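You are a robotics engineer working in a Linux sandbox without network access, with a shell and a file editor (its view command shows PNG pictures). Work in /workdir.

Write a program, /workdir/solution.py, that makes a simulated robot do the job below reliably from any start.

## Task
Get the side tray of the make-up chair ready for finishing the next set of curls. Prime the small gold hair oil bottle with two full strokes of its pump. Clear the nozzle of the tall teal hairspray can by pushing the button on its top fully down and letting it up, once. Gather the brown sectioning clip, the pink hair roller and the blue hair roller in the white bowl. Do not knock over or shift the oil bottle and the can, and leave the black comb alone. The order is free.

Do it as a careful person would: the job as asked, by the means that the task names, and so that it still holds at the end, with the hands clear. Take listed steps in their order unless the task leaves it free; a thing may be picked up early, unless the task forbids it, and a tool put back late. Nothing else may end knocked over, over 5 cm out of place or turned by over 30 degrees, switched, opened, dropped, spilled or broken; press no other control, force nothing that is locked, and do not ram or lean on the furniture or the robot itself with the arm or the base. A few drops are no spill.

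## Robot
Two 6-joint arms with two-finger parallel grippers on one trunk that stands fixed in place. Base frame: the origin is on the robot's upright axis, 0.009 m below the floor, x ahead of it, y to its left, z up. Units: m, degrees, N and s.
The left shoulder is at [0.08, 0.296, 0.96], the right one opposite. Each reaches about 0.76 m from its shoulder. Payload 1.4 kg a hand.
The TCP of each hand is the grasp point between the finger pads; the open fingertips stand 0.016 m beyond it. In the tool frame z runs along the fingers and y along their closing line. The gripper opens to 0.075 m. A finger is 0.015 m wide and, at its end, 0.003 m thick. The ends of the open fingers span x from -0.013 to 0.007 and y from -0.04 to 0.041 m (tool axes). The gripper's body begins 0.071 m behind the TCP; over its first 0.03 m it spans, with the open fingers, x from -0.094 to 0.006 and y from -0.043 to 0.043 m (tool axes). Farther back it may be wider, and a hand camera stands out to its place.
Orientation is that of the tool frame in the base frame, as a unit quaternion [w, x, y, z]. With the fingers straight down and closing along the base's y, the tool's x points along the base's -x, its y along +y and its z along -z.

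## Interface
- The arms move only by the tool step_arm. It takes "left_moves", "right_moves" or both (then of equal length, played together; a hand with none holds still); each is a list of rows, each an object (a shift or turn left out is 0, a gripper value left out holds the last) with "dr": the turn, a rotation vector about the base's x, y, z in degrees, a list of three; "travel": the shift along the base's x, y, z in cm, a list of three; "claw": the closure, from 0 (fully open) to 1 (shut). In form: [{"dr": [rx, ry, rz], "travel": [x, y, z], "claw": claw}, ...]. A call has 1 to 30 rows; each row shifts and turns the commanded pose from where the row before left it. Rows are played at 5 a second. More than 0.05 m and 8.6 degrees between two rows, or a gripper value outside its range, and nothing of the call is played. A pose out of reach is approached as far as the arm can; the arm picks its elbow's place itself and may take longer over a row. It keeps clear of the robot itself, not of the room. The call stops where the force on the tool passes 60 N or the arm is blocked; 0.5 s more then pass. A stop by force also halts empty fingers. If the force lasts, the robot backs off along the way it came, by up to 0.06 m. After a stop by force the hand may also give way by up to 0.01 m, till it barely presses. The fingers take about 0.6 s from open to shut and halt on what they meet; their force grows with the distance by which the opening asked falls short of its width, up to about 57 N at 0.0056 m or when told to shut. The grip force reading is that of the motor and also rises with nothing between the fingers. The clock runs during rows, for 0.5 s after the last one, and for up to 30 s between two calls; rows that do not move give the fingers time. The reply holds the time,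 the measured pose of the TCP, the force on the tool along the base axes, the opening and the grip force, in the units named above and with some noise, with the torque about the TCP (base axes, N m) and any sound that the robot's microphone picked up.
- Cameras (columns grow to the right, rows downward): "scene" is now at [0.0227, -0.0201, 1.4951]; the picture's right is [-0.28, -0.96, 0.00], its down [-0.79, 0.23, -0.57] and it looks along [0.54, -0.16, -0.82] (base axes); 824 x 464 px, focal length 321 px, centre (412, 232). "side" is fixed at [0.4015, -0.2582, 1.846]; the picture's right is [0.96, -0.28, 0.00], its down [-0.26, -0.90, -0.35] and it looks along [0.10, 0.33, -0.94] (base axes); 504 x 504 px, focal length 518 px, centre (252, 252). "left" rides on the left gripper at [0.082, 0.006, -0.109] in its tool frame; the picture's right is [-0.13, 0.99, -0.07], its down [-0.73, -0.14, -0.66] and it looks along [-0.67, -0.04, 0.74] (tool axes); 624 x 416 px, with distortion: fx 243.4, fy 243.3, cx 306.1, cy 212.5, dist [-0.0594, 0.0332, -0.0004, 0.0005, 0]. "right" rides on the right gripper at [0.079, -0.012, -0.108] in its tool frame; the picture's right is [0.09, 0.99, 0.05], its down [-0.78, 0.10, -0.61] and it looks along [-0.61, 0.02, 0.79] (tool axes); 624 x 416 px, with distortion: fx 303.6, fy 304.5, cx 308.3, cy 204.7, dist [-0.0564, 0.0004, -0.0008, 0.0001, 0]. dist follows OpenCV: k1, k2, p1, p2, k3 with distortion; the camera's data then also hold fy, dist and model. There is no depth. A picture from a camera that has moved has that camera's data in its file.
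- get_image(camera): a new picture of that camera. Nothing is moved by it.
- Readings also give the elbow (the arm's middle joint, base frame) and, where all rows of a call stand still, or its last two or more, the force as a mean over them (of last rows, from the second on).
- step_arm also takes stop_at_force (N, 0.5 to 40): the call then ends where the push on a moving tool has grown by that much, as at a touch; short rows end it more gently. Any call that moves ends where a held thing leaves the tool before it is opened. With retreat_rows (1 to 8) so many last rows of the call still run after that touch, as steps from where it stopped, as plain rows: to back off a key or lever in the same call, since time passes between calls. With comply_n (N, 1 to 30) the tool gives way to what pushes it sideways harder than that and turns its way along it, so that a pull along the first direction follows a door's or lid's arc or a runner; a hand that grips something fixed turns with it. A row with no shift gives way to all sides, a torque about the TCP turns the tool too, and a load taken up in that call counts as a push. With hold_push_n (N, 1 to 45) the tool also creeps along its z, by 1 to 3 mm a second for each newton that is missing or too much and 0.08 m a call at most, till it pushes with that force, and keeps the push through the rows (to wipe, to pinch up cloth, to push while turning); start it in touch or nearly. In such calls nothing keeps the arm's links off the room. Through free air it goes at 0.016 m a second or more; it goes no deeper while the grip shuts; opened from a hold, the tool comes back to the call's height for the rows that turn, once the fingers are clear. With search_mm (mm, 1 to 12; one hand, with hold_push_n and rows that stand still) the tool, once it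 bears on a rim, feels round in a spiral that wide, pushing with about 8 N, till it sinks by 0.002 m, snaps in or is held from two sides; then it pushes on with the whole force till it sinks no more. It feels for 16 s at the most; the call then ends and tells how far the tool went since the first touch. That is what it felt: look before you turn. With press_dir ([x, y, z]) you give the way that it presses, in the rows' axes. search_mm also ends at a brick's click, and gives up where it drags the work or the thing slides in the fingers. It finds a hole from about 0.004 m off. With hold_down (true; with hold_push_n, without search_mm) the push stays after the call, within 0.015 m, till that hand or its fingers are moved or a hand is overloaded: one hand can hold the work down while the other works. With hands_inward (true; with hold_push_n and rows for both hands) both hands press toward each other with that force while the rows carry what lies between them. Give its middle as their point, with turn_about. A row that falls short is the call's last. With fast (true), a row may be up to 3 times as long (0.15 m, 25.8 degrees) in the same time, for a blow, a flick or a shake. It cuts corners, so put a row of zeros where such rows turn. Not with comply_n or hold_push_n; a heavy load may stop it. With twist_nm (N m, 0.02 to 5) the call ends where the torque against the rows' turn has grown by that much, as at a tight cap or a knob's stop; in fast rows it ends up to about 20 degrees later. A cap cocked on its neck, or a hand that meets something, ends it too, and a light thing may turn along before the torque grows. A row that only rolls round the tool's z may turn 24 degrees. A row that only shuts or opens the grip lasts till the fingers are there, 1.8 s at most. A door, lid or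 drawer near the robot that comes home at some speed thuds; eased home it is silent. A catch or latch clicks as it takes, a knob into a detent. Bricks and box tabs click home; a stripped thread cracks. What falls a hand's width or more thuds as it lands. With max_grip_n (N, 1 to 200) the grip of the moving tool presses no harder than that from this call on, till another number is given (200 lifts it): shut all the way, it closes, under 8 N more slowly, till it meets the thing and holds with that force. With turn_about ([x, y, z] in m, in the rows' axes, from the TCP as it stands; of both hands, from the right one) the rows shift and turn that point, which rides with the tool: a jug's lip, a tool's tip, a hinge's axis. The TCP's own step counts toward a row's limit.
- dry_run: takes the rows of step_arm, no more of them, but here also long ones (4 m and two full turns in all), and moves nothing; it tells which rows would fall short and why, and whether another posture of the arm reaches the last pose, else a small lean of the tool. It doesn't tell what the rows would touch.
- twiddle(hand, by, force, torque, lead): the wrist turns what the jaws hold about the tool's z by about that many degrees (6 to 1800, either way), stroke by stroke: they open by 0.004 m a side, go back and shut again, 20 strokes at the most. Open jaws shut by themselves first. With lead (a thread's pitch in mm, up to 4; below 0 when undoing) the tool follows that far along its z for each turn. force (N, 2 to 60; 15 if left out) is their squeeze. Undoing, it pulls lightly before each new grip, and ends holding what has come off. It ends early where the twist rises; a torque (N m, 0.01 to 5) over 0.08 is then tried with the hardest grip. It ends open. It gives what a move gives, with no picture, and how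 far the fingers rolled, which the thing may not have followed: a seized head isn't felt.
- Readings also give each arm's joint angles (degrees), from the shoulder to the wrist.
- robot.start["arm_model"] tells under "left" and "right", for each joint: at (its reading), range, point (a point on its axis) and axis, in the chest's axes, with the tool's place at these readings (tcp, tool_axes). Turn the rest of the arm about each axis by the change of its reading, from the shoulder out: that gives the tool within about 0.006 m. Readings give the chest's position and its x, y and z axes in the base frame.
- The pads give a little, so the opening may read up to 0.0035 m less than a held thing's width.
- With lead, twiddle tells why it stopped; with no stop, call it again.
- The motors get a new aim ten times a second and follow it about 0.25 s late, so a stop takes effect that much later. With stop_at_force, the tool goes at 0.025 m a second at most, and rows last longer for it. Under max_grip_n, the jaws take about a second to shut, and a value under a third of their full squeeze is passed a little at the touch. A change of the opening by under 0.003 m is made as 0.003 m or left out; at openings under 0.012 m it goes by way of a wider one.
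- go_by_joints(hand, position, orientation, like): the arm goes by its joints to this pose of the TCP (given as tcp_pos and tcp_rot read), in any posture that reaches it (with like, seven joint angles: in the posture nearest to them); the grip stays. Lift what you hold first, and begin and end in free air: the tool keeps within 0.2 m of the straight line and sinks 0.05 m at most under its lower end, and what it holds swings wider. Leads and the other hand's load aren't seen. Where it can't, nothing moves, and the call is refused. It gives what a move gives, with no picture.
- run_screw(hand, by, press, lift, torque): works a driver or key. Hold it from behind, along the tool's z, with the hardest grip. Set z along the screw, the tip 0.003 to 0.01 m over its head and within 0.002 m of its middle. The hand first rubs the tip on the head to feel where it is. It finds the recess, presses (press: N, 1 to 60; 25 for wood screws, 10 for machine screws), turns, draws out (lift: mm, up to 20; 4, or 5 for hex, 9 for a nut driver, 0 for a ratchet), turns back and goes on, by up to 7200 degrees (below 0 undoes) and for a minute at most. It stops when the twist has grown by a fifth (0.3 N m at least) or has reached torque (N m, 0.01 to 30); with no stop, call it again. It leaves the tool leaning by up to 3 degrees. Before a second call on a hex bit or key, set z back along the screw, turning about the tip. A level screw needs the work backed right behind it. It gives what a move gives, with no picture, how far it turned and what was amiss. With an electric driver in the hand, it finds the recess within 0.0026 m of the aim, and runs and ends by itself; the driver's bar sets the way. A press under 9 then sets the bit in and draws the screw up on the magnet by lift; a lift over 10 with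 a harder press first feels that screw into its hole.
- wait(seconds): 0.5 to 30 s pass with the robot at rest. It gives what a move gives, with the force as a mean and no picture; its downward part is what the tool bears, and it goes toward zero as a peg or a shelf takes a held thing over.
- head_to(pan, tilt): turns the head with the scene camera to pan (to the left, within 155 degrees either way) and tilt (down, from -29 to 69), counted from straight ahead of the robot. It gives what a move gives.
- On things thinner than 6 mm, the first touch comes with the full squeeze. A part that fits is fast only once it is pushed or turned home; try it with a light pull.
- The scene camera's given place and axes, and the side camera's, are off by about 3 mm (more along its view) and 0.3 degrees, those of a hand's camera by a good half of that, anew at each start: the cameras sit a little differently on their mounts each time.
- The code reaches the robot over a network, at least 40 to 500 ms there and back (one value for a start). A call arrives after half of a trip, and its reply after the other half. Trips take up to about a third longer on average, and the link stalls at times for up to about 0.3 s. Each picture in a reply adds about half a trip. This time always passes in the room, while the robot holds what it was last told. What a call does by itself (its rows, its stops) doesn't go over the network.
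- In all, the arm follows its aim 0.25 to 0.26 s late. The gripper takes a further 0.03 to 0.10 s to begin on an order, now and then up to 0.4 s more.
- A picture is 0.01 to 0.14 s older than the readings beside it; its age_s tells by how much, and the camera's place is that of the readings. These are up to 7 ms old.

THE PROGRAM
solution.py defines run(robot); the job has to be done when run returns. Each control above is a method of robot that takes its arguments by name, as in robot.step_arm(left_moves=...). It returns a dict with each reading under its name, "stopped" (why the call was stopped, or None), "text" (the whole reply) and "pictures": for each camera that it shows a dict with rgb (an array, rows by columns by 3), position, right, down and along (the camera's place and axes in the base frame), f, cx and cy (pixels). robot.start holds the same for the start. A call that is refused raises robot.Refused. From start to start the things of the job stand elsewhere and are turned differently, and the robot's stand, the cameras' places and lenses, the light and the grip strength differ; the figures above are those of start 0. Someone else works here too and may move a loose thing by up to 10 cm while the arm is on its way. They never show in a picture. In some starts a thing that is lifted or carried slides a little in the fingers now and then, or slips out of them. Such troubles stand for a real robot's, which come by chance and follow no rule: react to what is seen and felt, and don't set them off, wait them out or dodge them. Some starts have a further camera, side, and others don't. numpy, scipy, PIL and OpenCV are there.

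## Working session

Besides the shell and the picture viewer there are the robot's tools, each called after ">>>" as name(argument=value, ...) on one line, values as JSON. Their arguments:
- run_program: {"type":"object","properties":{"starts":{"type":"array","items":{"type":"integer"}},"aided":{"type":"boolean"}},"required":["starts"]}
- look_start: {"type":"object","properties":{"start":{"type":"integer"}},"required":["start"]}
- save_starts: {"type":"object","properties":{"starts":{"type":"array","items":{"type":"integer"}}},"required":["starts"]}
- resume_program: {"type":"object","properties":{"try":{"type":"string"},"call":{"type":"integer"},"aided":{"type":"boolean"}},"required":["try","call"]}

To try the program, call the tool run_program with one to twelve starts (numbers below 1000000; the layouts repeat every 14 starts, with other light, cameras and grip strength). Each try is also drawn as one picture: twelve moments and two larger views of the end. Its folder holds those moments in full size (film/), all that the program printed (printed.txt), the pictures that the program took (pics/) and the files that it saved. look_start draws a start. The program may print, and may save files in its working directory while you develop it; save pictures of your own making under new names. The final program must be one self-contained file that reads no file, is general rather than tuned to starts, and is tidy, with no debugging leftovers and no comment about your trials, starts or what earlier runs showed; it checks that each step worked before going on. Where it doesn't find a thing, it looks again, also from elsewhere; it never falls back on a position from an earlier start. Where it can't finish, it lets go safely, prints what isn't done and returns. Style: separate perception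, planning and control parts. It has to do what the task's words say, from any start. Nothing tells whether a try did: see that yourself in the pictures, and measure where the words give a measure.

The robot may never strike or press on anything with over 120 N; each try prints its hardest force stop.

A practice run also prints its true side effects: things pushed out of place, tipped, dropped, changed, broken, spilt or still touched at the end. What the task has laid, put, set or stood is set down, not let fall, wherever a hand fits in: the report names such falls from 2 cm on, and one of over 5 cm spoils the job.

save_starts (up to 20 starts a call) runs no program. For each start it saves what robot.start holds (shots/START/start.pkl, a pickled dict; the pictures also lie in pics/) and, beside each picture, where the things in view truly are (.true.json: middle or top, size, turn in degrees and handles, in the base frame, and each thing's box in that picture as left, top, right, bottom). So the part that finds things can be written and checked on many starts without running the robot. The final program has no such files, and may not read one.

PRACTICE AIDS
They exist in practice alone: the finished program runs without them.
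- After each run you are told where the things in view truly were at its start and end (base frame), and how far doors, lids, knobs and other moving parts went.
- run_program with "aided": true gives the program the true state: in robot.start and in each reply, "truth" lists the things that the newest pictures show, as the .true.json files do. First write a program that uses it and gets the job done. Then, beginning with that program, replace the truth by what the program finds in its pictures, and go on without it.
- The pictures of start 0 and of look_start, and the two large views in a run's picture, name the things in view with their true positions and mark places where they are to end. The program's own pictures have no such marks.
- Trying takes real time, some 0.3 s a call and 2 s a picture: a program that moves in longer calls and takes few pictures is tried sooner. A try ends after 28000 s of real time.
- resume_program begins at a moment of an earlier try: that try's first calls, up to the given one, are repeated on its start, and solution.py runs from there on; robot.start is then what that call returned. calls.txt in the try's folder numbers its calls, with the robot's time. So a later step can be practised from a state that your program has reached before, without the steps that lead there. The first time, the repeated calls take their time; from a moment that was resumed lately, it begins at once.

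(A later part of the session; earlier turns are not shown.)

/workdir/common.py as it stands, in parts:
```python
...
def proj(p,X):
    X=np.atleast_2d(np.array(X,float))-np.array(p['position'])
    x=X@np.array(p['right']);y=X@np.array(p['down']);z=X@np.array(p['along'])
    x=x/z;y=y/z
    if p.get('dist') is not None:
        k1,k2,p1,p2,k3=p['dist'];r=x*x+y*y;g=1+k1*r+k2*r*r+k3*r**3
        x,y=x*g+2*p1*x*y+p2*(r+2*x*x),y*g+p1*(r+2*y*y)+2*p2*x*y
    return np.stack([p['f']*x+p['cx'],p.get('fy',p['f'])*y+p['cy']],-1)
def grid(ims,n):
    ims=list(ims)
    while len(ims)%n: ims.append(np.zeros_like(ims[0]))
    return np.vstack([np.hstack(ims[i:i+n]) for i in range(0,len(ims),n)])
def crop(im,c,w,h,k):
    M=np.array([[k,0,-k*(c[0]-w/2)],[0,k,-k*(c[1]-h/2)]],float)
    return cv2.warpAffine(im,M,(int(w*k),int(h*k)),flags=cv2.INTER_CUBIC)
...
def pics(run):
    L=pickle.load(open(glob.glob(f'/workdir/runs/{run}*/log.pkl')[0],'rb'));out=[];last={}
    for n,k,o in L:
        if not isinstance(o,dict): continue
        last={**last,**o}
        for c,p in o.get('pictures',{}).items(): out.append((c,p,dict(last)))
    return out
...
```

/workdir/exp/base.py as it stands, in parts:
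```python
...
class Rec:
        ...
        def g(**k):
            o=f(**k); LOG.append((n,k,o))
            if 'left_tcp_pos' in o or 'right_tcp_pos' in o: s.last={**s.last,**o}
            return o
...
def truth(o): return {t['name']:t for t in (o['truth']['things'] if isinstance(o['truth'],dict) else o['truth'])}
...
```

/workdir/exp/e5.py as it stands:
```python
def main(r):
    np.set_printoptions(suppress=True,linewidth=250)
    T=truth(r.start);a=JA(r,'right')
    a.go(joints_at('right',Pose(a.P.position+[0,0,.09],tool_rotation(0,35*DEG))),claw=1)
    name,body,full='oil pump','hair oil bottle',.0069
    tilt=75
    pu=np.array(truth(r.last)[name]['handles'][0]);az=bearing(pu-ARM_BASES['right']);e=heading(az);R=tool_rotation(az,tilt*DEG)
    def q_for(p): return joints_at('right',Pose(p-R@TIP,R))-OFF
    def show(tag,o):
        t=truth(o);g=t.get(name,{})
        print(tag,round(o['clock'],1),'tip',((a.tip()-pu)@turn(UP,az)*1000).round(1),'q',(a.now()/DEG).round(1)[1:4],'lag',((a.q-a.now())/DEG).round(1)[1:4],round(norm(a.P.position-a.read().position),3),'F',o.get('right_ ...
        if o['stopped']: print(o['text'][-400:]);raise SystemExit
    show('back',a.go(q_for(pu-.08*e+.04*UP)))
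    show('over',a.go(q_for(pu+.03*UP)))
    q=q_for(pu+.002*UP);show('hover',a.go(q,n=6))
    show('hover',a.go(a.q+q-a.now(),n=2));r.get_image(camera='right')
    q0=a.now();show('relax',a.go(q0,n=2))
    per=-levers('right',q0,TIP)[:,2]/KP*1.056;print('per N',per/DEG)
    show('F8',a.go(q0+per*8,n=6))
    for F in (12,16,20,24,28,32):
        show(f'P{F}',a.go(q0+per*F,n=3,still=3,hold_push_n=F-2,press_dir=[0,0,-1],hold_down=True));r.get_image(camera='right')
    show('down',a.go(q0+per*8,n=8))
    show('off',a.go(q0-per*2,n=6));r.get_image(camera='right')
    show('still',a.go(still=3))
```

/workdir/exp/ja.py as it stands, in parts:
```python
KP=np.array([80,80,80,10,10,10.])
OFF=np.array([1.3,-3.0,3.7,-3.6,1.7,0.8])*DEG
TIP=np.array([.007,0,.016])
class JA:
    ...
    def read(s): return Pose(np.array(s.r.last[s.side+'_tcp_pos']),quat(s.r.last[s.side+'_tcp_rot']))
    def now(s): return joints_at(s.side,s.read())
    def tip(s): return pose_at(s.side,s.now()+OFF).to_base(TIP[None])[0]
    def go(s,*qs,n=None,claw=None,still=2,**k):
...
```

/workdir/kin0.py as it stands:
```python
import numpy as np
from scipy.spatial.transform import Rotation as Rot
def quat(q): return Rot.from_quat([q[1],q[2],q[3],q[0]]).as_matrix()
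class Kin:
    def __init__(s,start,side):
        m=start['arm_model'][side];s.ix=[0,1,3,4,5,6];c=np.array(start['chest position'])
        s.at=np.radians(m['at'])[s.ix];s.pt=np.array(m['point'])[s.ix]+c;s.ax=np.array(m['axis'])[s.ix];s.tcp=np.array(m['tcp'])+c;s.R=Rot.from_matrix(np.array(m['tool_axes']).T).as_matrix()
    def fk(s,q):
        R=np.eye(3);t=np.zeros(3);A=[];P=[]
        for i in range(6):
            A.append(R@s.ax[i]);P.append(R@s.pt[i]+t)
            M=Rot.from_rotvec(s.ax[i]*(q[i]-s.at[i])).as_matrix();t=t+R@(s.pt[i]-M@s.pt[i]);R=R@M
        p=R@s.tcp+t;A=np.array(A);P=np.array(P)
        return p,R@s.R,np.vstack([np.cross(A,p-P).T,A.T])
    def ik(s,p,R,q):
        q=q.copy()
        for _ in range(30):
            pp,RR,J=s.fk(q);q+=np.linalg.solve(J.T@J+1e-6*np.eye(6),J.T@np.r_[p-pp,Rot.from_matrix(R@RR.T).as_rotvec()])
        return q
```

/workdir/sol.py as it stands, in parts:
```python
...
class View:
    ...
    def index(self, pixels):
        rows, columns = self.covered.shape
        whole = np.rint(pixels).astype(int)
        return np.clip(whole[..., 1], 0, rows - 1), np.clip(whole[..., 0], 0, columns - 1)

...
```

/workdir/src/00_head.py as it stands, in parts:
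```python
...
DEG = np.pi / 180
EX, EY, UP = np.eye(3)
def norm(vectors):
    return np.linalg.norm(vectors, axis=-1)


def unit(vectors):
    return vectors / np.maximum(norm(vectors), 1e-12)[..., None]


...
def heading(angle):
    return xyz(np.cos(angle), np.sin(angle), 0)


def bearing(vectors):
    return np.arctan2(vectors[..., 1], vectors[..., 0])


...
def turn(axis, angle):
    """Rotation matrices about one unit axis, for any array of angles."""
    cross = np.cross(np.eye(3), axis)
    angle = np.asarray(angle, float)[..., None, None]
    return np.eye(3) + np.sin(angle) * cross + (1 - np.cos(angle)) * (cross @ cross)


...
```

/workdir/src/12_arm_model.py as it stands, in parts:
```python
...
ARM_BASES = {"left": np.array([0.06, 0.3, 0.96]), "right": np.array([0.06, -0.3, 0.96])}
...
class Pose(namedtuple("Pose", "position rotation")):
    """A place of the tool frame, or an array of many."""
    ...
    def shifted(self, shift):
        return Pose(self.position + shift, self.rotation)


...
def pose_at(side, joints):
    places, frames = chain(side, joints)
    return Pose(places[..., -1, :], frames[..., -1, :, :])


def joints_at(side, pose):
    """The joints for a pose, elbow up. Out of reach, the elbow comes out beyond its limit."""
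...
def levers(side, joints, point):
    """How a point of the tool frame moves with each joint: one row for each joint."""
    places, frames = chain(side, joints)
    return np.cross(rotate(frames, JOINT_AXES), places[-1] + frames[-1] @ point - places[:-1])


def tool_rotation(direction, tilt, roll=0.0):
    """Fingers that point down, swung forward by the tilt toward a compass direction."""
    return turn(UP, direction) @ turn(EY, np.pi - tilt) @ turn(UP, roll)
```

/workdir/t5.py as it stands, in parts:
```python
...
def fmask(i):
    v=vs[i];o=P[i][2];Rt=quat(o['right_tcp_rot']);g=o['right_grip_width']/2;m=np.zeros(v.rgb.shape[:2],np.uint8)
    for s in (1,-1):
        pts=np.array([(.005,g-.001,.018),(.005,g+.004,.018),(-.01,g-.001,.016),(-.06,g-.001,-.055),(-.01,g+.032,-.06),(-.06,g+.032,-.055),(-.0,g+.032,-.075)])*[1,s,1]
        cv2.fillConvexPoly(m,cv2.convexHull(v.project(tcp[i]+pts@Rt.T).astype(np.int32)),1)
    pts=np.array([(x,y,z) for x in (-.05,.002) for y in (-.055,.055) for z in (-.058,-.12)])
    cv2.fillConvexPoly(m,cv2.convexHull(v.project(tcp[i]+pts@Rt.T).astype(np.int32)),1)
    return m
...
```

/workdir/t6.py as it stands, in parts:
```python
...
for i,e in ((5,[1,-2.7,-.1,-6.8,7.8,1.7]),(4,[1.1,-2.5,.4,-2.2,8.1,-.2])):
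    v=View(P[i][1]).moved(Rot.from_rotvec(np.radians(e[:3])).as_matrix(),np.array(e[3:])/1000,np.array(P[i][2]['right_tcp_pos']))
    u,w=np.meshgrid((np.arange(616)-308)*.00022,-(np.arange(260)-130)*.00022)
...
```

>>> run_program(starts=[10], aided=true)

```text
start 10: the program ran to its end; ended at 27 s after 13 calls; force stops 0; side effects: hair oil pump is still touched; picture: runs/008_start10/film.png
truly, at the start (base frame, m): oil pump middle [0.596, -0.218, 0.906], slid to -0.0 (shut 0.0, open 0.007); teal hairspray button middle [0.617, -0.157, 1.013], slid to -0.0 (shut 0.0, open 0.003); sectioning clip middle [0.437, 0.048, 0.783], turned -45.0 degrees; tint bowl middle [0.494, -0.098, 0.806], turned 97.0 degrees; small hair roller middle [0.389, -0.051, 0.79], turned 97.0 degrees; medium hair roller middle [0.334, 0.007, 0.793], turned 97.0 degrees; hair oil bottle middle [0.594, -0.22, 0.835], turned 127.0 degrees; firm hold hairspray can middle [0.617, -0.157, 0.89], turned 69.0 degrees; tail comb middle [0.547, 0.014, 0.778], turned 137.0 degrees; brown clip jaw middle [0.43, 0.04, 0.783], turned to -0.0 degrees (shut 0.0, open 32.0)
truly, at the end (base frame, m): oil pump middle [0.596, -0.218, 0.906], slid to -0.0 (shut 0.0, open 0.007); teal hairspray button middle [0.617, -0.157, 1.013], slid to -0.0 (shut 0.0, open 0.003); sectioning clip middle [0.437, 0.048, 0.783], turned -45.0 degrees; tint bowl middle [0.494, -0.098, 0.806], turned 97.0 degrees; small hair roller middle [0.389, -0.051, 0.79], turned 97.0 degrees; medium hair roller middle [0.334, 0.007, 0.793], turned 97.0 degrees; firm hold hairspray can middle [0.617, -0.157, 0.89], turned 69.0 degrees; hair oil bottle middle [0.594, -0.22, 0.835], turned 127.0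 degrees; tail comb middle [0.547, 0.014, 0.778], turned 137.0 degrees; brown clip jaw middle [0.43, 0.04, 0.783], turned to -0.0 degrees (shut 0.0, open 32.0)
truly, parts that move: oil pump slides from 0 (shut) to 7 (open) mm: -0 at the start, -0 to 2.3 on the way, -0 at the end; teal hairspray button slides from 0 (shut) to 3 (open) mm: -0 at the start, -0 to -0 on the way, -0 at the end; brown clip jaw turns from 0 (shut) to 32 (open) degrees: -0 at the start, -0 to -0 on the way, -0 at the end
```

```bash
cd /workdir && cut -c1-300 $(ls -d runs/* | tail -1)/printed.txt
```

```text
back 7.6 tip [-80.   -0.7  43.8] q [  3.4 136.1 -31.9] lag [ 0.6  0.2 -0.4] 0.004 F [-0.37, -0.14, 2.54] [-0.2, 0.0, 2.5] None -0.0 [0. 0. 0.] 0
over 9.9 tip [-3.8 -0.2 27.7] q [ 20.7 119.  -31.5] lag [ 0.5 -0.9  0. ] 0.004 F [-4.59, -0.87, 0.9] [-4.7, -0.5, 1.2] None -0.0 [0. 0. 0.] 0
hover 12.3 tip [ 1.5 -0.3  6.7] q [ 24.9 120.1 -37.5] lag [ 0.3  0.4 -0.3] 0.005 F [-0.39, -0.2, 2.59] [0.1, 0.2, 1.9] None -0.0 [0. 0. 0.] 0
hover 14.0 tip [-0.1 -0.1  2.5] q [ 25.2 120.6 -38. ] lag [ 0.4  0.2 -0. ] 0.005 F [-0.93, 0.02, 2.53] [0.6, -0.2, 2.1] None -0.0 [0. 0. 0.] 0
relax 16.2 tip [-0.   0.1  3. ] q [ 25.1 120.5 -37.9] lag [ 0.1  0.1 -0.1] 0.001 F [-0.51, -0.31, -0.41] [-1.2, -0.1, 0.3] None -0.0 [0. 0. 0.] 0
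per N [-0.          0.39962029  0.31465154  1.38281186  0.00831339  0.00086842]
F8 18.7 tip [-2.3 -0.5 -1.6] q [ 25.2 120.8 -37.6] lag [ 3.1  2.3 10.6] 0.09 F [0.48, 0.41, 8.71] [0.1, -0.2, 8.2] None -0.0 [0. 0. 0.] 0
P12 20.7 tip [-3.3 -0.5 -4.8] q [ 25.5 121.  -37.8] lag [ 4.5  3.3 16.3] 0.132 F [0.43, -0.28, 12.04] [0.0, -0.6, 12.5] None 0.0004 [0. 0. 0.] 0
P16 23.3 tip [ -4.4  -0.8 -10.7] q [ 26.  121.  -37.2] lag [ 5.6  4.6 21.3] 0.172 F [-0.48, -0.35, 15.06] [-0.6, 0.3, 14.9] None 0.0023 [ 0.  0. -2.] 0
P20 26.3 tip [ 1.7 -0.3  0.6] q [ 26.4 121.7 -42.3] lag [0. 0. 0.] 0.0 F [2.08, 0.11, 18.12] [-3.5, -0.6, 2.1] stopped in row 6 (right hand): the arm was blocked (hand on something outside); the commanded pose is now the measured one 0.0001 [0. 0. 0.] 0
, -42.3, 88.4, -0.4]
right_elbow: [0.1959, -0.2831, 1.1961]
right joints allow a turn about the tool's z of: [120.0, -110.0]
chest position: [0.0, -0.0, 0.9601]
chest axes: [[1.0, -0.0001, 0.0], [0.0001, 1.0, 0.0], [0.0, 0.0, 1.0]]
head pan, tilt: [-10.4, 47.4]
stops so far: 1
stopped in row 6 (right hand): the arm was blocked (hand on something outside); the commanded pose is now the measured one
                                                                                                                                                                                                                                                                                                            
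```

```bash
cd /workdir && python - <<'EOF'
s=open('exp/e5.py').read()
i=s.index("    show('F8'")
s=s[:i]+'''    for k in range(2):
        show('F8',a.go(q0+per*8,n=6))
        show('F16',a.go(q0+per*16,n=4));r.get_image(camera='right')
        show('deep',a.go(q0+per*24,q0+per*32,*[q0+per*32]*(1+k),q0+per*24,q0+per*16,n=4));r.get_image(camera='right')
        show('down',a.go(q0+per*8,n=4))
        show('off',a.go(q0-per*2,n=6));r.get_image(camera='right')
        show('still',a.go(q0,n=2,still=3))
    show('over',a.go(q_for(pu+.03*UP)))
'''
open('exp/e6.py','w').write(s)
EOF
cat src/00_head.py src/12_arm_model.py exp/base.py exp/ja.py exp/e6.py > solution.py
```

```text
(no output)
```

>>> run_program(starts=[10], aided=true)

```text
start 10: the program ran to its end; ended at 24 s after 11 calls; force stops 0; side effects: hair oil pump was pressed out of turn; the hand isn't clear of hair oil pump; hair oil pump was not taken as far as it goes; picture: runs/009_start10/film.png
truly, at the start (base frame, m): oil pump middle [0.596, -0.218, 0.906], slid to -0.0 (shut 0.0, open 0.007); teal hairspray button middle [0.617, -0.157, 1.013], slid to -0.0 (shut 0.0, open 0.003); sectioning clip middle [0.437, 0.048, 0.783], turned -45.0 degrees; tint bowl middle [0.494, -0.098, 0.806], turned 97.0 degrees; small hair roller middle [0.389, -0.051, 0.79], turned 97.0 degrees; medium hair roller middle [0.334, 0.007, 0.793], turned 97.0 degrees; hair oil bottle middle [0.594, -0.22, 0.835], turned 127.0 degrees; firm hold hairspray can middle [0.617, -0.157, 0.89], turned 69.0 degrees; tail comb middle [0.547, 0.014, 0.778], turned 137.0 degrees; brown clip jaw middle [0.43, 0.04, 0.783], turned to -0.0 degrees (shut 0.0, open 32.0)
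truly, at the end (base frame, m): oil pump middle [0.601, -0.215, 0.906], slid to -0.0 (shut 0.0, open 0.007); teal hairspray button middle [0.617, -0.157, 1.013], slid to -0.0 (shut 0.0, open 0.003); sectioning clip middle [0.437, 0.048, 0.783], turned -45.0 degrees; tint bowl middle [0.494, -0.098, 0.806], turned 97.0 degrees; small hair roller middle [0.389, -0.051, 0.79], turned 97.0 degrees; medium hair roller middle [0.334, 0.007, 0.793], turned 97.0 degrees; hair oil bottle middle [0.599, -0.217, 0.835], turned 127.0 degrees; firm hold hairspray can middle [0.617, -0.157, 0.89], turned 69.0 degrees; tail comb middle [0.547, 0.014, 0.778], turned 137.0 degrees; brown clip jaw middle [0.43, 0.04, 0.783], turned to -0.0 degrees (shut 0.0, open 32.0)
truly, parts that move: oil pump slides from 0 (shut) to 7 (open) mm: -0 at the start, -0 to 2.3 on the way, -0 at the end; teal hairspray button slides from 0 (shut) to 3 (open) mm: -0 at the start, -0 to -0 on the way, -0 at the end; brown clip jaw turns from 0 (shut) to 32 (open) degrees: -0 at the start, -0 to -0 on the way, -0 at the end
```

```bash
cd /workdir && cut -c1-300 $(ls -d runs/* | tail -1)/printed.txt
```

```text
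back 7.6 tip [-80.   -0.7  43.8] q [  3.4 136.1 -31.9] lag [ 0.6  0.2 -0.4] 0.004 F [-0.37, -0.14, 2.54] [-0.2, 0.0, 2.5] None -0.0 [0. 0. 0.] 0
over 9.9 tip [-3.7 -0.5 28.2] q [ 20.7 119.  -31.5] lag [ 0.5 -0.9  0.1] 0.004 F [-4.6, -0.69, 0.87] [-4.7, -0.4, 1.1] None -0.0 [0. 0. 0.] 0
hover 12.3 tip [ 1.3 -0.2  6.7] q [ 24.9 120.1 -37.5] lag [ 0.4  0.3 -0.2] 0.005 F [0.69, -0.11, 2.29] [0.5, 0.2, 1.8] None -0.0 [0. 0. 0.] 0
hover 14.0 tip [0.7 0.  3.4] q [ 25.2 120.3 -37.7] lag [ 0.5  0.4 -0.3] 0.006 F [-0.34, 0.02, 2.21] [1.0, -0.2, 2.1] None -0.0 [0. 0. 0.] 0
relax 16.2 tip [0.7 0.  3.5] q [ 25.2 120.3 -37.7] lag [ 0.  0. -0.] 0.0 F [-0.2, -0.24, 0.82] [-0.6, -0.2, -0.1] None -0.0 [0. 0. 0.] 0
per N [-0.          0.40023676  0.31527734  1.38249798  0.00836811  0.00245329]
F8 18.7 tip [-1.7 -0.6 -1.5] q [ 25.2 120.3 -36.6] lag [ 3.2  2.5 10. ] 0.089 F [0.0, 0.24, 8.56] [0.2, 0.6, 8.5] None -0.0 [0. 0. 0.] 0
F16 20.7 tip [-5.3 -0.2 -9.9] q [ 25.6 120.6 -35.9] lag [ 6.   4.7 20.3] 0.171 F [-1.22, -0.2, 15.52] [-1.8, -0.6, 15.3] None 0.0023 [ 0.  0. -2.] 0
deep 23.4 tip [-12.1   0.2 -18.2] q [ 25.8 122.9 -38.4] lag [0. 0. 0.] 0.0 F None [-6.4, -2.1, 2.0] stopped in row 7 (right hand): the arm was blocked (hand on something outside); the commanded pose is now the measured one -0.0 [2. 1. 0.] 1
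.4, -0.6]
right_elbow: [0.1938, -0.2829, 1.1982]
right joints allow a turn about the tool's z of: [120.0, -110.0]
chest position: [-0.0001, -0.0, 0.9601]
chest axes: [[1.0, -0.0001, 0.0001], [0.0001, 1.0, 0.0], [-0.0001, 0.0, 1.0]]
head pan, tilt: [-10.4, 47.4]
stops so far: 1
stopped in row 7 (right hand): the arm was blocked (hand on something outside); the commanded pose is now the measured one
                                                                                                                                                                                                                                                                                                            
```

```bash
cd /workdir && python - <<'EOF'
s=open('exp/e5.py').read()
i=s.index("    show('F8'")
s=s[:i]+'''    for k in range(2):
        show('F8',a.go(q0+per*8,n=6));r.get_image(camera='right')
        for F in (11,14,17,20,23,26,29,32,35,38,35,32,29,26,23,20,17,14):
            show(f'F{F}',a.go(q0+per*F,n=1,still=0))
            if k==0: r.get_image(camera='right')
        show('down',a.go(q0+per*8,n=4))
        show('off',a.go(q0-per*2,n=6));r.get_image(camera='right')
        show('still',a.go(q0,n=2,still=3))
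    show('over',a.go(q_for(pu+.03*UP)))
    show('back',a.go(q_for(pu-.1*e+.04*UP)))
'''
open('exp/e6.py','w').write(s)
EOF
cat src/00_head.py src/12_arm_model.py exp/base.py exp/ja.py exp/e6.py > solution.py
```

```text
(no output)
```

>>> run_program(starts=[10], aided=true)

```text
start 10: the program ran to its end; ended at 27 s after 18 calls; force stops 0; side effects: hair oil pump was pressed out of turn; hair oil pump is still touched; picture: runs/010_start10/film.png
truly, at the start (base frame, m): oil pump middle [0.596, -0.218, 0.906], slid to -0.0 (shut 0.0, open 0.007); teal hairspray button middle [0.617, -0.157, 1.013], slid to -0.0 (shut 0.0, open 0.003); sectioning clip middle [0.437, 0.048, 0.783], turned -45.0 degrees; tint bowl middle [0.494, -0.098, 0.806], turned 97.0 degrees; small hair roller middle [0.389, -0.051, 0.79], turned 97.0 degrees; medium hair roller middle [0.334, 0.007, 0.793], turned 97.0 degrees; hair oil bottle middle [0.594, -0.22, 0.835], turned 127.0 degrees; firm hold hairspray can middle [0.617, -0.157, 0.89], turned 69.0 degrees; tail comb middle [0.547, 0.014, 0.778], turned 137.0 degrees; brown clip jaw middle [0.43, 0.04, 0.783], turned to -0.0 degrees (shut 0.0, open 32.0)
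truly, at the end (base frame, m): oil pump middle [0.596, -0.218, 0.906], slid to -0.0 (shut 0.0, open 0.007); teal hairspray button middle [0.617, -0.157, 1.013], slid to -0.0 (shut 0.0, open 0.003); sectioning clip middle [0.437, 0.048, 0.783], turned -45.0 degrees; tint bowl middle [0.494, -0.098, 0.806], turned 97.0 degrees; small hair roller middle [0.389, -0.051, 0.79], turned 97.0 degrees; medium hair roller middle [0.334, 0.007, 0.793], turned 97.0 degrees; firm hold hairspray can middle [0.617, -0.157, 0.89], turned 69.0 degrees; hair oil bottle middle [0.594, -0.22, 0.835], turned 127.0 degrees; tail comb middle [0.547, 0.014, 0.778], turned 137.0 degrees; brown clip jaw middle [0.43, 0.04, 0.783], turned to -0.0 degrees (shut 0.0, open 32.0)
truly, parts that move: oil pump slides from 0 (shut) to 7 (open) mm: -0 at the start, -0 to 3.8 on the way, -0 at the end; teal hairspray button slides from 0 (shut) to 3 (open) mm: -0 at the start, -0 to -0 on the way, -0 at the end; brown clip jaw turns from 0 (shut) to 32 (open) degrees: -0 at the start, -0 to -0 on the way, -0 at the end
```

```bash
cd /workdir && cut -c1-300 $(ls -d runs/* | tail -1)/printed.txt
```

```text
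back 7.6 tip [-79.7  -0.8  44.2] q [  3.4 135.7 -31.2] lag [ 0.6  0.5 -1.1] 0.004 F [-0.18, -0.12, 2.54] [0.0, 0.0, 2.6] None -0.0 [0. 0. 0.] 0
over 9.9 tip [-4.2 -0.4 27.6] q [ 20.6 118.8 -30.8] lag [ 0.6 -0.7 -0.6] 0.005 F [-4.63, -0.77, 0.99] [-4.7, -0.5, 1.3] None -0.0 [0. 0. 0.] 0
hover 12.3 tip [ 1.1 -0.3  6.6] q [ 24.8 120.  -37. ] lag [ 0.5  0.5 -0.7] 0.005 F [-0.56, -0.27, 2.5] [0.0, 0.2, 1.8] None -0.0 [0. 0. 0.] 0
hover 14.0 tip [-0.2 -0.2  2.5] q [ 25.3 120.8 -38.5] lag [0.5 0.1 0. ] 0.005 F [-0.7, 0.08, 1.76] [0.3, -0.2, 1.6] None -0.0 [0. 0. 0.] 0
relax 16.2 tip [ 0.1 -0.1  3.2] q [ 25.2 120.8 -38.7] lag [ 0.  -0.   0.2] 0.001 F [-0.89, -0.17, -0.8] [-1.9, -0.7, 0.2] None -0.0 [0. 0. 0.] 0
per N [-0.          0.39964641  0.31445155  1.38606193  0.00853404  0.00133818]
F8 18.7 tip [-2.1 -0.4 -1.9] q [ 25.3 120.8 -37.6] lag [ 3.1  2.5 10.2] 0.09 F [0.71, -0.09, 8.42] [0.3, 0.4, 8.7] None -0.0 [0. 0. 0.] 0
F11 20.3 tip [-2.4  0.1 -4.3] q [ 25.6 120.8 -37.7] lag [ 4.1  3.4 14.4] 0.122 F None [0.8, -0.3, 11.7] None -0.0 [0. 0. 0.] 0
F14 21.9 tip [-3.5  0.6 -6.7] q [ 25.6 120.8 -37.1] lag [ 5.2  4.4 17.9] 0.154 F None [0.1, -1.6, 13.6] None 0.0014 [ 0.  0. -1.] 0
F17 23.4 tip [ -6.   -0.1 -11.3] q [ 25.7 121.1 -36.8] lag [ 6.3  5.  21.9] 0.182 F None [1.1, -0.3, 16.7] None 0.0027 [ 0.  0. -3.] 0
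F20 24.9 tip [ -8.2  -1.4 -18.2] q [ 26.2 121.2 -36.3] lag [ 7.1  5.8 25.5] 0.208 F None [0.7, 0.8, 18.7] None 0.0038 [ 0.  0. -4.] 0
F23 27.0 tip [-0.1  0.6  0.3] q [ 26.1 122.  -42.2] lag [0. 0. 0.] 0.0 F None [-5.1, -1.0, 2.8] stopped in row 1 (right hand): the arm was blocked (hand on something outside); the commanded pose is now the measured one -0.0 [0. 0. 0.] 0
42.0, 88.3, -0.5]
right_elbow: [0.1951, -0.283, 1.1971]
right joints allow a turn about the tool's z of: [120.0, -110.0]
chest position: [-0.0001, -0.0, 0.9601]
chest axes: [[1.0, -0.0001, 0.0], [0.0001, 1.0, 0.0], [0.0, 0.0, 1.0]]
head pan, tilt: [-10.4, 47.4]
stops so far: 1
stopped in row 1 (right hand): the arm was blocked (hand on something outside); the commanded pose is now the measured one
                                                                                                                                                                                                                                                                                                            
```

```bash
cd /workdir && cat > exp/e7.py <<'EOF'
class Stop(Exception): pass
def main(r):
    np.set_printoptions(suppress=True,linewidth=250)
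    T=truth(r.start);a=JA(r,'right')
    a.go(joints_at('right',Pose(a.P.position+[0,0,.09],tool_rotation(0,35*DEG))),claw=1)
    name,body='oil pump','hair oil bottle'
    for mode in MODES:
        print('==',mode);tilt=75
        if truth(r.last)[body]['tilt']>3: return
        pu=np.array(truth(r.last)[name]['handles'][0]);az=bearing(pu-ARM_BASES['right']);e=heading(az);R=tool_rotation(az,tilt*DEG)
        def q_for(p): return joints_at('right',Pose(p-R@TIP,R))-OFF
        def show(tag,o):
            t=truth(o);g=t.get(name,{})
            print(tag,round(o['clock'],1),'tip',((a.tip()-pu)@turn(UP,az)*1000).round(1),'lag',((a.q-a.now())/DEG).round(1)[1:4],round(norm(a.P.position-a.read().position),3),'F',o.get('right_mean force'),o.get('right_contact_force'),(o['stopped'] or '')[:90],g.get('now'),((np.array(g.get('handles',[pu])[0])-pu)@turn(UP,az)*1000).round(),t.get(body,{}).get('tilt'))
            if o['stopped']: raise Stop
        a.go(q_for(pu-.08*e+.04*UP));a.go(q_for(pu+.03*UP))
        q=q_for(pu+.002*UP);a.go(q,n=6);a.go(a.q+q-a.now(),n=2)
        q0=a.now();show('relax',a.go(q0,n=2))
        per=-levers('right',q0,TIP)[:,2]/KP*1.056
        at=lambda *F:[q0+per*f for f in F]
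        try:
            show('F14',a.go(*at(14),n=8))
            if mode=='slow': show('slow',a.go(*at(*range(15,43)),n=1))
            if mode=='quick': show('quick',a.go(*at(18,22,26,30,34,38,38,34,30,26,22,18,14),n=1))
            if mode=='hold26': show('hold26',a.go(*at(18,22,*[26]*12,22,18,14),n=1))
            if mode=='fast': show('fast',a.go(*at(18,22,26,30,34,38,38,38,38,34,30,26,22,18,14),n=1,fast=True))
            if mode=='pushrows': show('pushrows',a.go(*at(18,22,26,30,34,38,38,38,38,34,30,26,22,18,14),n=1,still=0,hold_push_n=26,press_dir=[0,0,-1],hold_down=True))
            if mode=='creep':
                for F in (18,21,24,27,30): show(f'creep{F}',a.go(still=12,hold_push_n=F,press_dir=unit(pose_at('right',at(24)[0]).position-pose_at('right',at(14)[0]).position).tolist(),hold_down=True))
                raise Stop
            if mode=='touch': show('touch',a.go(*at(18,22,26,30,34,38,34,30,26,22,18,14),n=1,still=0,stop_at_force=15,retreat_rows=6))
            show('off',a.go(q0-per*2,n=8))
        except Stop:
            a.go(still=3);a.P=a.read();a.q=a.now()
            for _ in range(4):
                a.go(joints_at('right',a.P.shifted(.05*UP)),still=3);a.P=a.read();a.q=a.now()
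                if a.tip()[2]>pu[2]+.02: break
        q=q_for(pu-.08*e+.06*UP);d=np.ones(6)*2*DEG;lag=0
        for sg in (1,-1):
            a.go(q+sg*d);a.go(q,n=4);lag=lag+(a.now()-a.q)/2
        a.q=a.q+lag;a.P=pose_at('right',a.q);print('resync',(lag/DEG).round(1))
MODES=['hold26','quick','fast','pushrows','slow','touch','creep']
EOF
cat src/00_head.py src/12_arm_model.py exp/base.py exp/ja.py exp/e7.py > solution.py
```

```text
(no output)
```

>>> run_program(starts=[10], aided=true)

```text
start 10: the program ran to its end; ended at 235 s after 107 calls; force stops 1, the hardest at 172 N; side effects: spilled 6 ml or g; picture: runs/011_start10/film.png
truly, at the start (base frame, m): oil pump middle [0.596, -0.218, 0.906], slid to -0.0 (shut 0.0, open 0.007); teal hairspray button middle [0.617, -0.157, 1.013], slid to -0.0 (shut 0.0, open 0.003); sectioning clip middle [0.437, 0.048, 0.783], turned -45.0 degrees; tint bowl middle [0.494, -0.098, 0.806], turned 97.0 degrees; small hair roller middle [0.389, -0.051, 0.79], turned 97.0 degrees; medium hair roller middle [0.334, 0.007, 0.793], turned 97.0 degrees; hair oil bottle middle [0.594, -0.22, 0.835], turned 127.0 degrees; firm hold hairspray can middle [0.617, -0.157, 0.89], turned 69.0 degrees; tail comb middle [0.547, 0.014, 0.778], turned 137.0 degrees; brown clip jaw middle [0.43, 0.04, 0.783], turned to -0.0 degrees (shut 0.0, open 32.0)
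truly, at the end (base frame, m): oil pump middle [0.623, -0.207, 0.906], slid to -0.0 (shut 0.0, open 0.007); teal hairspray button middle [0.602, -0.161, 1.013], slid to -0.0 (shut 0.0, open 0.003); sectioning clip middle [0.429, 0.046, 0.783], turned -48.0 degrees; tint bowl middle [0.48, -0.102, 0.806], turned 94.0 degrees; small hair roller middle [0.379, -0.051, 0.79], turned 94.0 degrees; medium hair roller middle [0.325, 0.01, 0.794], turned 94.0 degrees; firm hold hairspray can middle [0.602, -0.161, 0.89], turned 65.0 degrees; hair oil bottle middle [0.621, -0.207, 0.835], turned 96.0 degrees; tail comb middle [0.538, 0.007, 0.778], turned 134.0 degrees; brown clip jaw middle [0.421, 0.038, 0.783], turned to -0.0 degrees (shut 0.0, open 32.0)
truly, parts that move: oil pump slides from 0 (shut) to 7 (open) mm: -0 at the start, -0 to 1.4 on the way, -0 at the end; teal hairspray button slides from 0 (shut) to 3 (open) mm: -0 at the start, -0 to -0 on the way, -0 at the end; brown clip jaw turns from 0 (shut) to 32 (open) degrees: -0 at the start, -0 to -0 on the way, -0 at the end
```

```bash
cd /workdir && cut -c1-300 $(ls -d runs/* | tail -1)/printed.txt
```

```text
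== hold26
relax 15.6 tip [ 0.3 -0.3  3.7] lag [0.  0.  0.1] 0.001 F [-0.78, -0.26, -0.65] [-1.5, -0.1, 0.1]  -0.0 [0. 0. 0.] 0
F14 18.5 tip [-4.2 -1.9 -6.4] lag [ 5.4  4.1 18.1] 0.153 F [-1.0, 0.14, 14.15] [-0.5, 0.5, 14.3]  0.0014 [ 0.  0. -1.] 0
hold26 20.3 tip [ -8.9  -0.2 -11. ] lag [0. 0. 0.] 0.0 F None [-5.8, -1.4, 2.6] stopped in row 6 (right hand): the arm was blocked (hand on something outside); the comman -0.0 [1. 1. 0.] 1
resync [-0.  -1.  -0.5  0.9 -0.  -0.5]
== quick
relax 43.8 tip [-0.2 -0.6  1.8] lag [-0.  -0.  -0.1] 0.001 F [-0.72, -0.03, -0.26] [-1.0, -0.4, 0.0]  -0.0 [0. 0. 0.] 0
F14 46.7 tip [-3.2 -0.8 -6.6] lag [ 5.3  4.4 18. ] 0.155 F [0.12, 0.08, 13.73] [0.5, 0.1, 12.8]  0.0013 [ 0.  0. -1.] 0
quick 48.6 tip [-14.1  -1.8 -25.6] lag [0. 0. 0.] 0.0 F None [-3.5, -0.3, 0.8] stopped in row 6 (right hand): the arm was blocked (hand on something outside); the comman -0.0 [8. 8. 1.] 1
resync [ 0.1 -0.7 -0.6  0.8  0.1 -0.4]
== fast
relax 72.1 tip [-0.4 -2.   2.4] lag [ 0.1  0.  -0.1] 0.001 F [-0.88, -0.01, 0.1] [-0.9, 0.9, -1.0]  -0.0 [0. 0. 0.] 0
F14 74.9 tip [-4.9 -2.8 -6.6] lag [ 5.7  4.1 18. ] 0.156 F [-0.06, 0.25, 14.02] [-0.2, -0.6, 13.9]  0.0014 [ 0.  0. -1.] 0
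fast 76.4 tip [ -76.5   -3.1 -124.9] lag [0. 0. 0.] 0.0 F None [-1.1, 0.2, 1.3] stopped in row 3 (right hand): the force on the tool passed its limit at 172 N (the readin -0.0 [1. 6. 0.] 0
resync [-0.2 -0.7 -0.6  0.9 -0.1 -0.1]
== pushrows
relax 105.4 tip [ 0.2 -0.7  2.3] lag [ 0.  -0.   0.1] 0.001 F [-0.12, -0.22, 0.04] [0.6, -0.6, -0.6]  -0.0 [0. 0. 0.] 0
F14 108.2 tip [-4.7 -0.8 -6.1] lag [ 5.8  4.1 18. ] 0.157 F [-0.19, -0.5, 13.88] [-0.7, -0.6, 13.8]  0.0014 [ 0.  0. -1.] 0
pushrows 110.2 tip [ -9.6  -2.1 -23.4] lag [0. 0. 0.] 0.0 F None [-2.2, 0.2, 0.4] stopped in row 6 (right hand): the arm was blocked (hand on something outside); the comman -0.0 [  5. -17.   0.] 0
resync [ 0.3 -0.9 -0.5  0.7  0.3 -0.3]
== slow
relax 133.9 tip [0.2 0.  2.6] lag [ 0.  -0.1  0.3] 0.0 F [1.07, 0.16, -0.85] [-0.3, -0.8, 0.3]  -0.0 [0. 0. 0.] 0
F14 136.8 tip [-3.8  0.3 -6.1] lag [ 5.7  4.1 18.3] 0.158 F [-0.44, -0.13, 13.91] [-1.0, -0.1, 14.6]  0.0014 [ 0.  0. -1.] 0
slow 140.0 tip [-6.8 -0.4 -8.7] lag [0. 0. 0.] 0.0 F None [-9.4, -0.7, 4.1] stopped in row 12 (right hand): the arm was blocked (hand on something outside); the comma -0.0 [4. 1. 0.] 0
resync [ 0.1 -1.  -0.7  0.9  0.3 -0.3]
== touch
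relax 163.8 tip [ 0.2 -0.3  3. ] lag [ 0.  -0.1  0.2] 0.001 F [-0.12, -0.02, 0.01] [0.3, -1.2, 0.3]  -0.0 [0. 0. 0.] 0
F14 166.7 tip [-4.7 -0.7 -5.8] lag [ 5.9  3.8 18.7] 0.16 F [0.67, -0.03, 14.09] [-0.4, -0.4, 14.1]  0.0014 [ 0.  0. -1.] 0
touch 172.0 tip [-1.8 -0.8 -4.5] lag [0. 0. 0.] 0.0 F None [-4.1, 0.0, 2.1] stopped in row 3 (right hand): the arm was blocked (hand on something outside); the comman -0.0 [8. 1. 0.] 0
resync [-0.1 -0.9 -0.3  0.7  0.  -0.1]
== creep
relax 195.6 tip [ 0.  -0.8  3.1] lag [-0.  -0.   0.1] 0.0 F [-0.58, -0.01, -1.36] [-0.9, -0.1, -0.3]  -0.0 [0. 0. 0.] 0
F14 198.5 tip [-4.5 -1.5 -5.6] lag [ 6.   4.3 17.7] 0.162 F [0.05, -0.11, 13.82] [0.5, 0.3, 13.6]  0.0014 [ 0.  0. -1.] 0
creep18 201.8 tip [ -94.7    1.  -130.9] lag [  1.5 -11.8  23.5] 0.013 F [5.26, 0.69, 4.56] [7.9, 0.9, 2.8]  -0.0 [ 9. 17.  0.] 0
creep21 205.0 tip [-111.3    3.9 -124.5] lag [ -1.7 -23.2  48.9] 0.022 F [9.0, 1.67, 7.19] [11.8, 2.7, 8.2]  -0.0 [ 9. 17.  0.] 0
creep24 208.2 tip [-123.4    5.2 -122.8] lag [ -8.4 -28.5  68.6] 0.032 F [16.99, 2.97, 11.61] [21.1, 3.2, 16.9]  -0.0 [ 9. 17.  0.] 0
creep27 211.5 tip [-123.5    5.  -122.9] lag [ -8.3 -28.5  68.3] 0.032 F [23.64, 3.89, 24.12] [22.7, 4.8, 25.4]  -0.0 [ 9. 17.  0.] 0
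creep30 214.8 tip [-123.7    5.1 -122.8] lag [ -8.2 -28.5  68.3] 0.032 F [25.11, 3.67, 29.06] [24.9, 3.8, 30.3]  -0.0 [ 9. 17.  0.] 0
resync [-0.   0.2 -0.4  0.   0.   0.3]
                                                                                                                                                                                                                                                                                                            
```

```bash
cd /workdir && python - <<'EOF'
s=open('exp/e7.py').read()
i=s.index("            show('F14'");j=s.index("            show('off'")
s=s[:i]+'''            at=lambda *D:[q0+per/per[1:4].sum()*d*DEG*1.056 for d in D]
            print('deg per N',per[1:4].sum()/DEG/1.056)
            show('26',a.go(*at(26),n=8))
            if mode=='edge':
                for d in np.arange(34,46,.7): show(f'{d:.1f}',a.go(*at(d),n=1,still=4))
            if mode=='w1': show(mode,a.go(*at(31,36,36,44,52,44,36,31),n=1))
            if mode=='w2': show(mode,a.go(*at(31,38,38,46,54,46,38,31),n=1))
            if mode=='w3': show(mode,a.go(*at(31,34,34,42,50,50,42,34,31),n=1))
            if mode=='w4': show(mode,a.go(*at(31,36,36,44,52,52,44,36,31),n=1))
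            if mode=='w5': show(mode,a.go(*at(31,38,38,46,46,38,31),n=1))
'''+s[j:]
s=s.replace("tilt=75","tilt=60").replace("q=q_for(pu+.002*UP)","q=q_for(pu+.002*UP+.002*e)")
s=s[:s.index("MODES=[")]+"MODES=['w5','w1','w2','w3','w4','edge']\n"
open('exp/e8.py','w').write(s)
EOF
cat src/00_head.py src/12_arm_model.py exp/base.py exp/ja.py exp/e8.py > solution.py
```

```text
(no output)
```

>>> run_program(starts=[10], aided=true)

```text
start 10: the program ran to its end; ended at 31 s after 13 calls; force stops 0; side effects: hair oil tipped; hair oil was pushed out of place; spare bowl was pushed out of place; hair oil pump was pressed out of turn; hair oil pump was not taken as far as it goes; picture: runs/012_start10/film.png
truly, at the start (base frame, m): oil pump middle [0.596, -0.218, 0.906], slid to -0.0 (shut 0.0, open 0.007); teal hairspray button middle [0.617, -0.157, 1.013], slid to -0.0 (shut 0.0, open 0.003); sectioning clip middle [0.437, 0.048, 0.783], turned -45.0 degrees; tint bowl middle [0.494, -0.098, 0.806], turned 97.0 degrees; small hair roller middle [0.389, -0.051, 0.79], turned 97.0 degrees; medium hair roller middle [0.334, 0.007, 0.793], turned 97.0 degrees; hair oil bottle middle [0.594, -0.22, 0.835], turned 127.0 degrees; firm hold hairspray can middle [0.617, -0.157, 0.89], turned 69.0 degrees; tail comb middle [0.547, 0.014, 0.778], turned 137.0 degrees; brown clip jaw middle [0.43, 0.04, 0.783], turned to -0.0 degrees (shut 0.0, open 32.0)
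truly, at the end (base frame, m): oil pump middle [0.492, -0.119, 0.8], slid to -0.0 (shut 0.0, open 0.007); teal hairspray button middle [0.617, -0.157, 1.013], slid to -0.0 (shut 0.0, open 0.003); sectioning clip middle [0.419, 0.09, 0.783], turned -38.0 degrees; tint bowl middle [0.438, -0.034, 0.806], turned 69.0 degrees; small hair roller middle [0.349, -0.043, 0.79], turned 69.0 degrees; medium hair roller middle [0.322, 0.007, 0.793], turned 93.0 degrees; firm hold hairspray can middle [0.617, -0.157, 0.89], turned 69.0 degrees; hair oil bottle middle [0.542, -0.169, 0.799], turned 47.0 degrees; tail comb middle [0.548, 0.014, 0.778], turned 137.0 degrees; brown clip jaw middle [0.413, 0.08, 0.783], turned to -0.0 degrees (shut 0.0, open 32.0)
truly, parts that move: oil pump slides from 0 (shut) to 7 (open) mm: -0 at the start, -0 to 1.6 on the way, -0 at the end; teal hairspray button slides from 0 (shut) to 3 (open) mm: -0 at the start, -0 to -0 on the way, -0 at the end; brown clip jaw turns from 0 (shut) to 32 (open) degrees: -0 at the start, -0 to -0 on the way, -0 at the end
```

```bash
cd /workdir && cut -c1-300 $(ls -d runs/* | tail -1)/printed.txt
```

```text
== w5
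relax 14.4 tip [2.9 0.2 3.1] lag [0. 0. 0.] 0.0 F [-0.75, -0.24, -0.64] [-0.6, -1.2, -0.5]  -0.0 [0. 0. 0.] 0
deg per N 1.7524389553738628
26 17.2 tip [-2.7 -0.9 -6.4] lag [ 5.6  4.3 15.7] 0.141 F [0.19, 0.34, 14.51] [0.0, -0.2, 14.2]  0.0016 [ 0.  0. -2.] 0
w5 19.8 tip [ -85.8    0.1 -116.5] lag [0.9 0.6 7. ] 0.039 F [0.25, -0.04, 7.98] [0.9, 0.2, -2.1]  -0.0 [ -94.  121. -117.] 90
off 22.7 tip [ 8.3  1.4 10.4] lag [-0.6 -0.8 -0.1] 0.013 F [-0.87, -0.15, -2.63] [-0.2, 0.1, -2.0]  -0.0 [ -94.  121. -117.] 90
resync [-0.1  0.   0.3 -0.5 -0.1  0.1]
== w1
                                                                                                                                                                                                                                                                                                            
```

```bash
cd /workdir && cat > t12.py <<'EOF'
from common import *
from kin0 import quat
ims=[]
for run in ('010','007','012'):
    for c,p,o in pics(run)[4:][:6 if run=='010' else 5]:
        R=quat(o['right_tcp_rot']);c=proj(p,np.array(o['right_tcp_pos'])+R@[.007,0,.016])[0]
        im=crop(p['rgb'][:,:,::-1].copy(),c-[0,25],100,120,4);cv2.putText(im,run+' %.0f'%o['right_contact_force'][2],(5,20),0,.7,(0,255,0),2);ims.append(im)
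cv2.imwrite('v/a.png',grid(ims,4))
cv2.imwrite('v/b.png',grid([pics(r)[k][1]['rgb'][:,:,::-1] for r,k in (('010',4),('010',9),('007',4),('007',7))],2))
EOF
python t12.py
```

```text
(no output)
```

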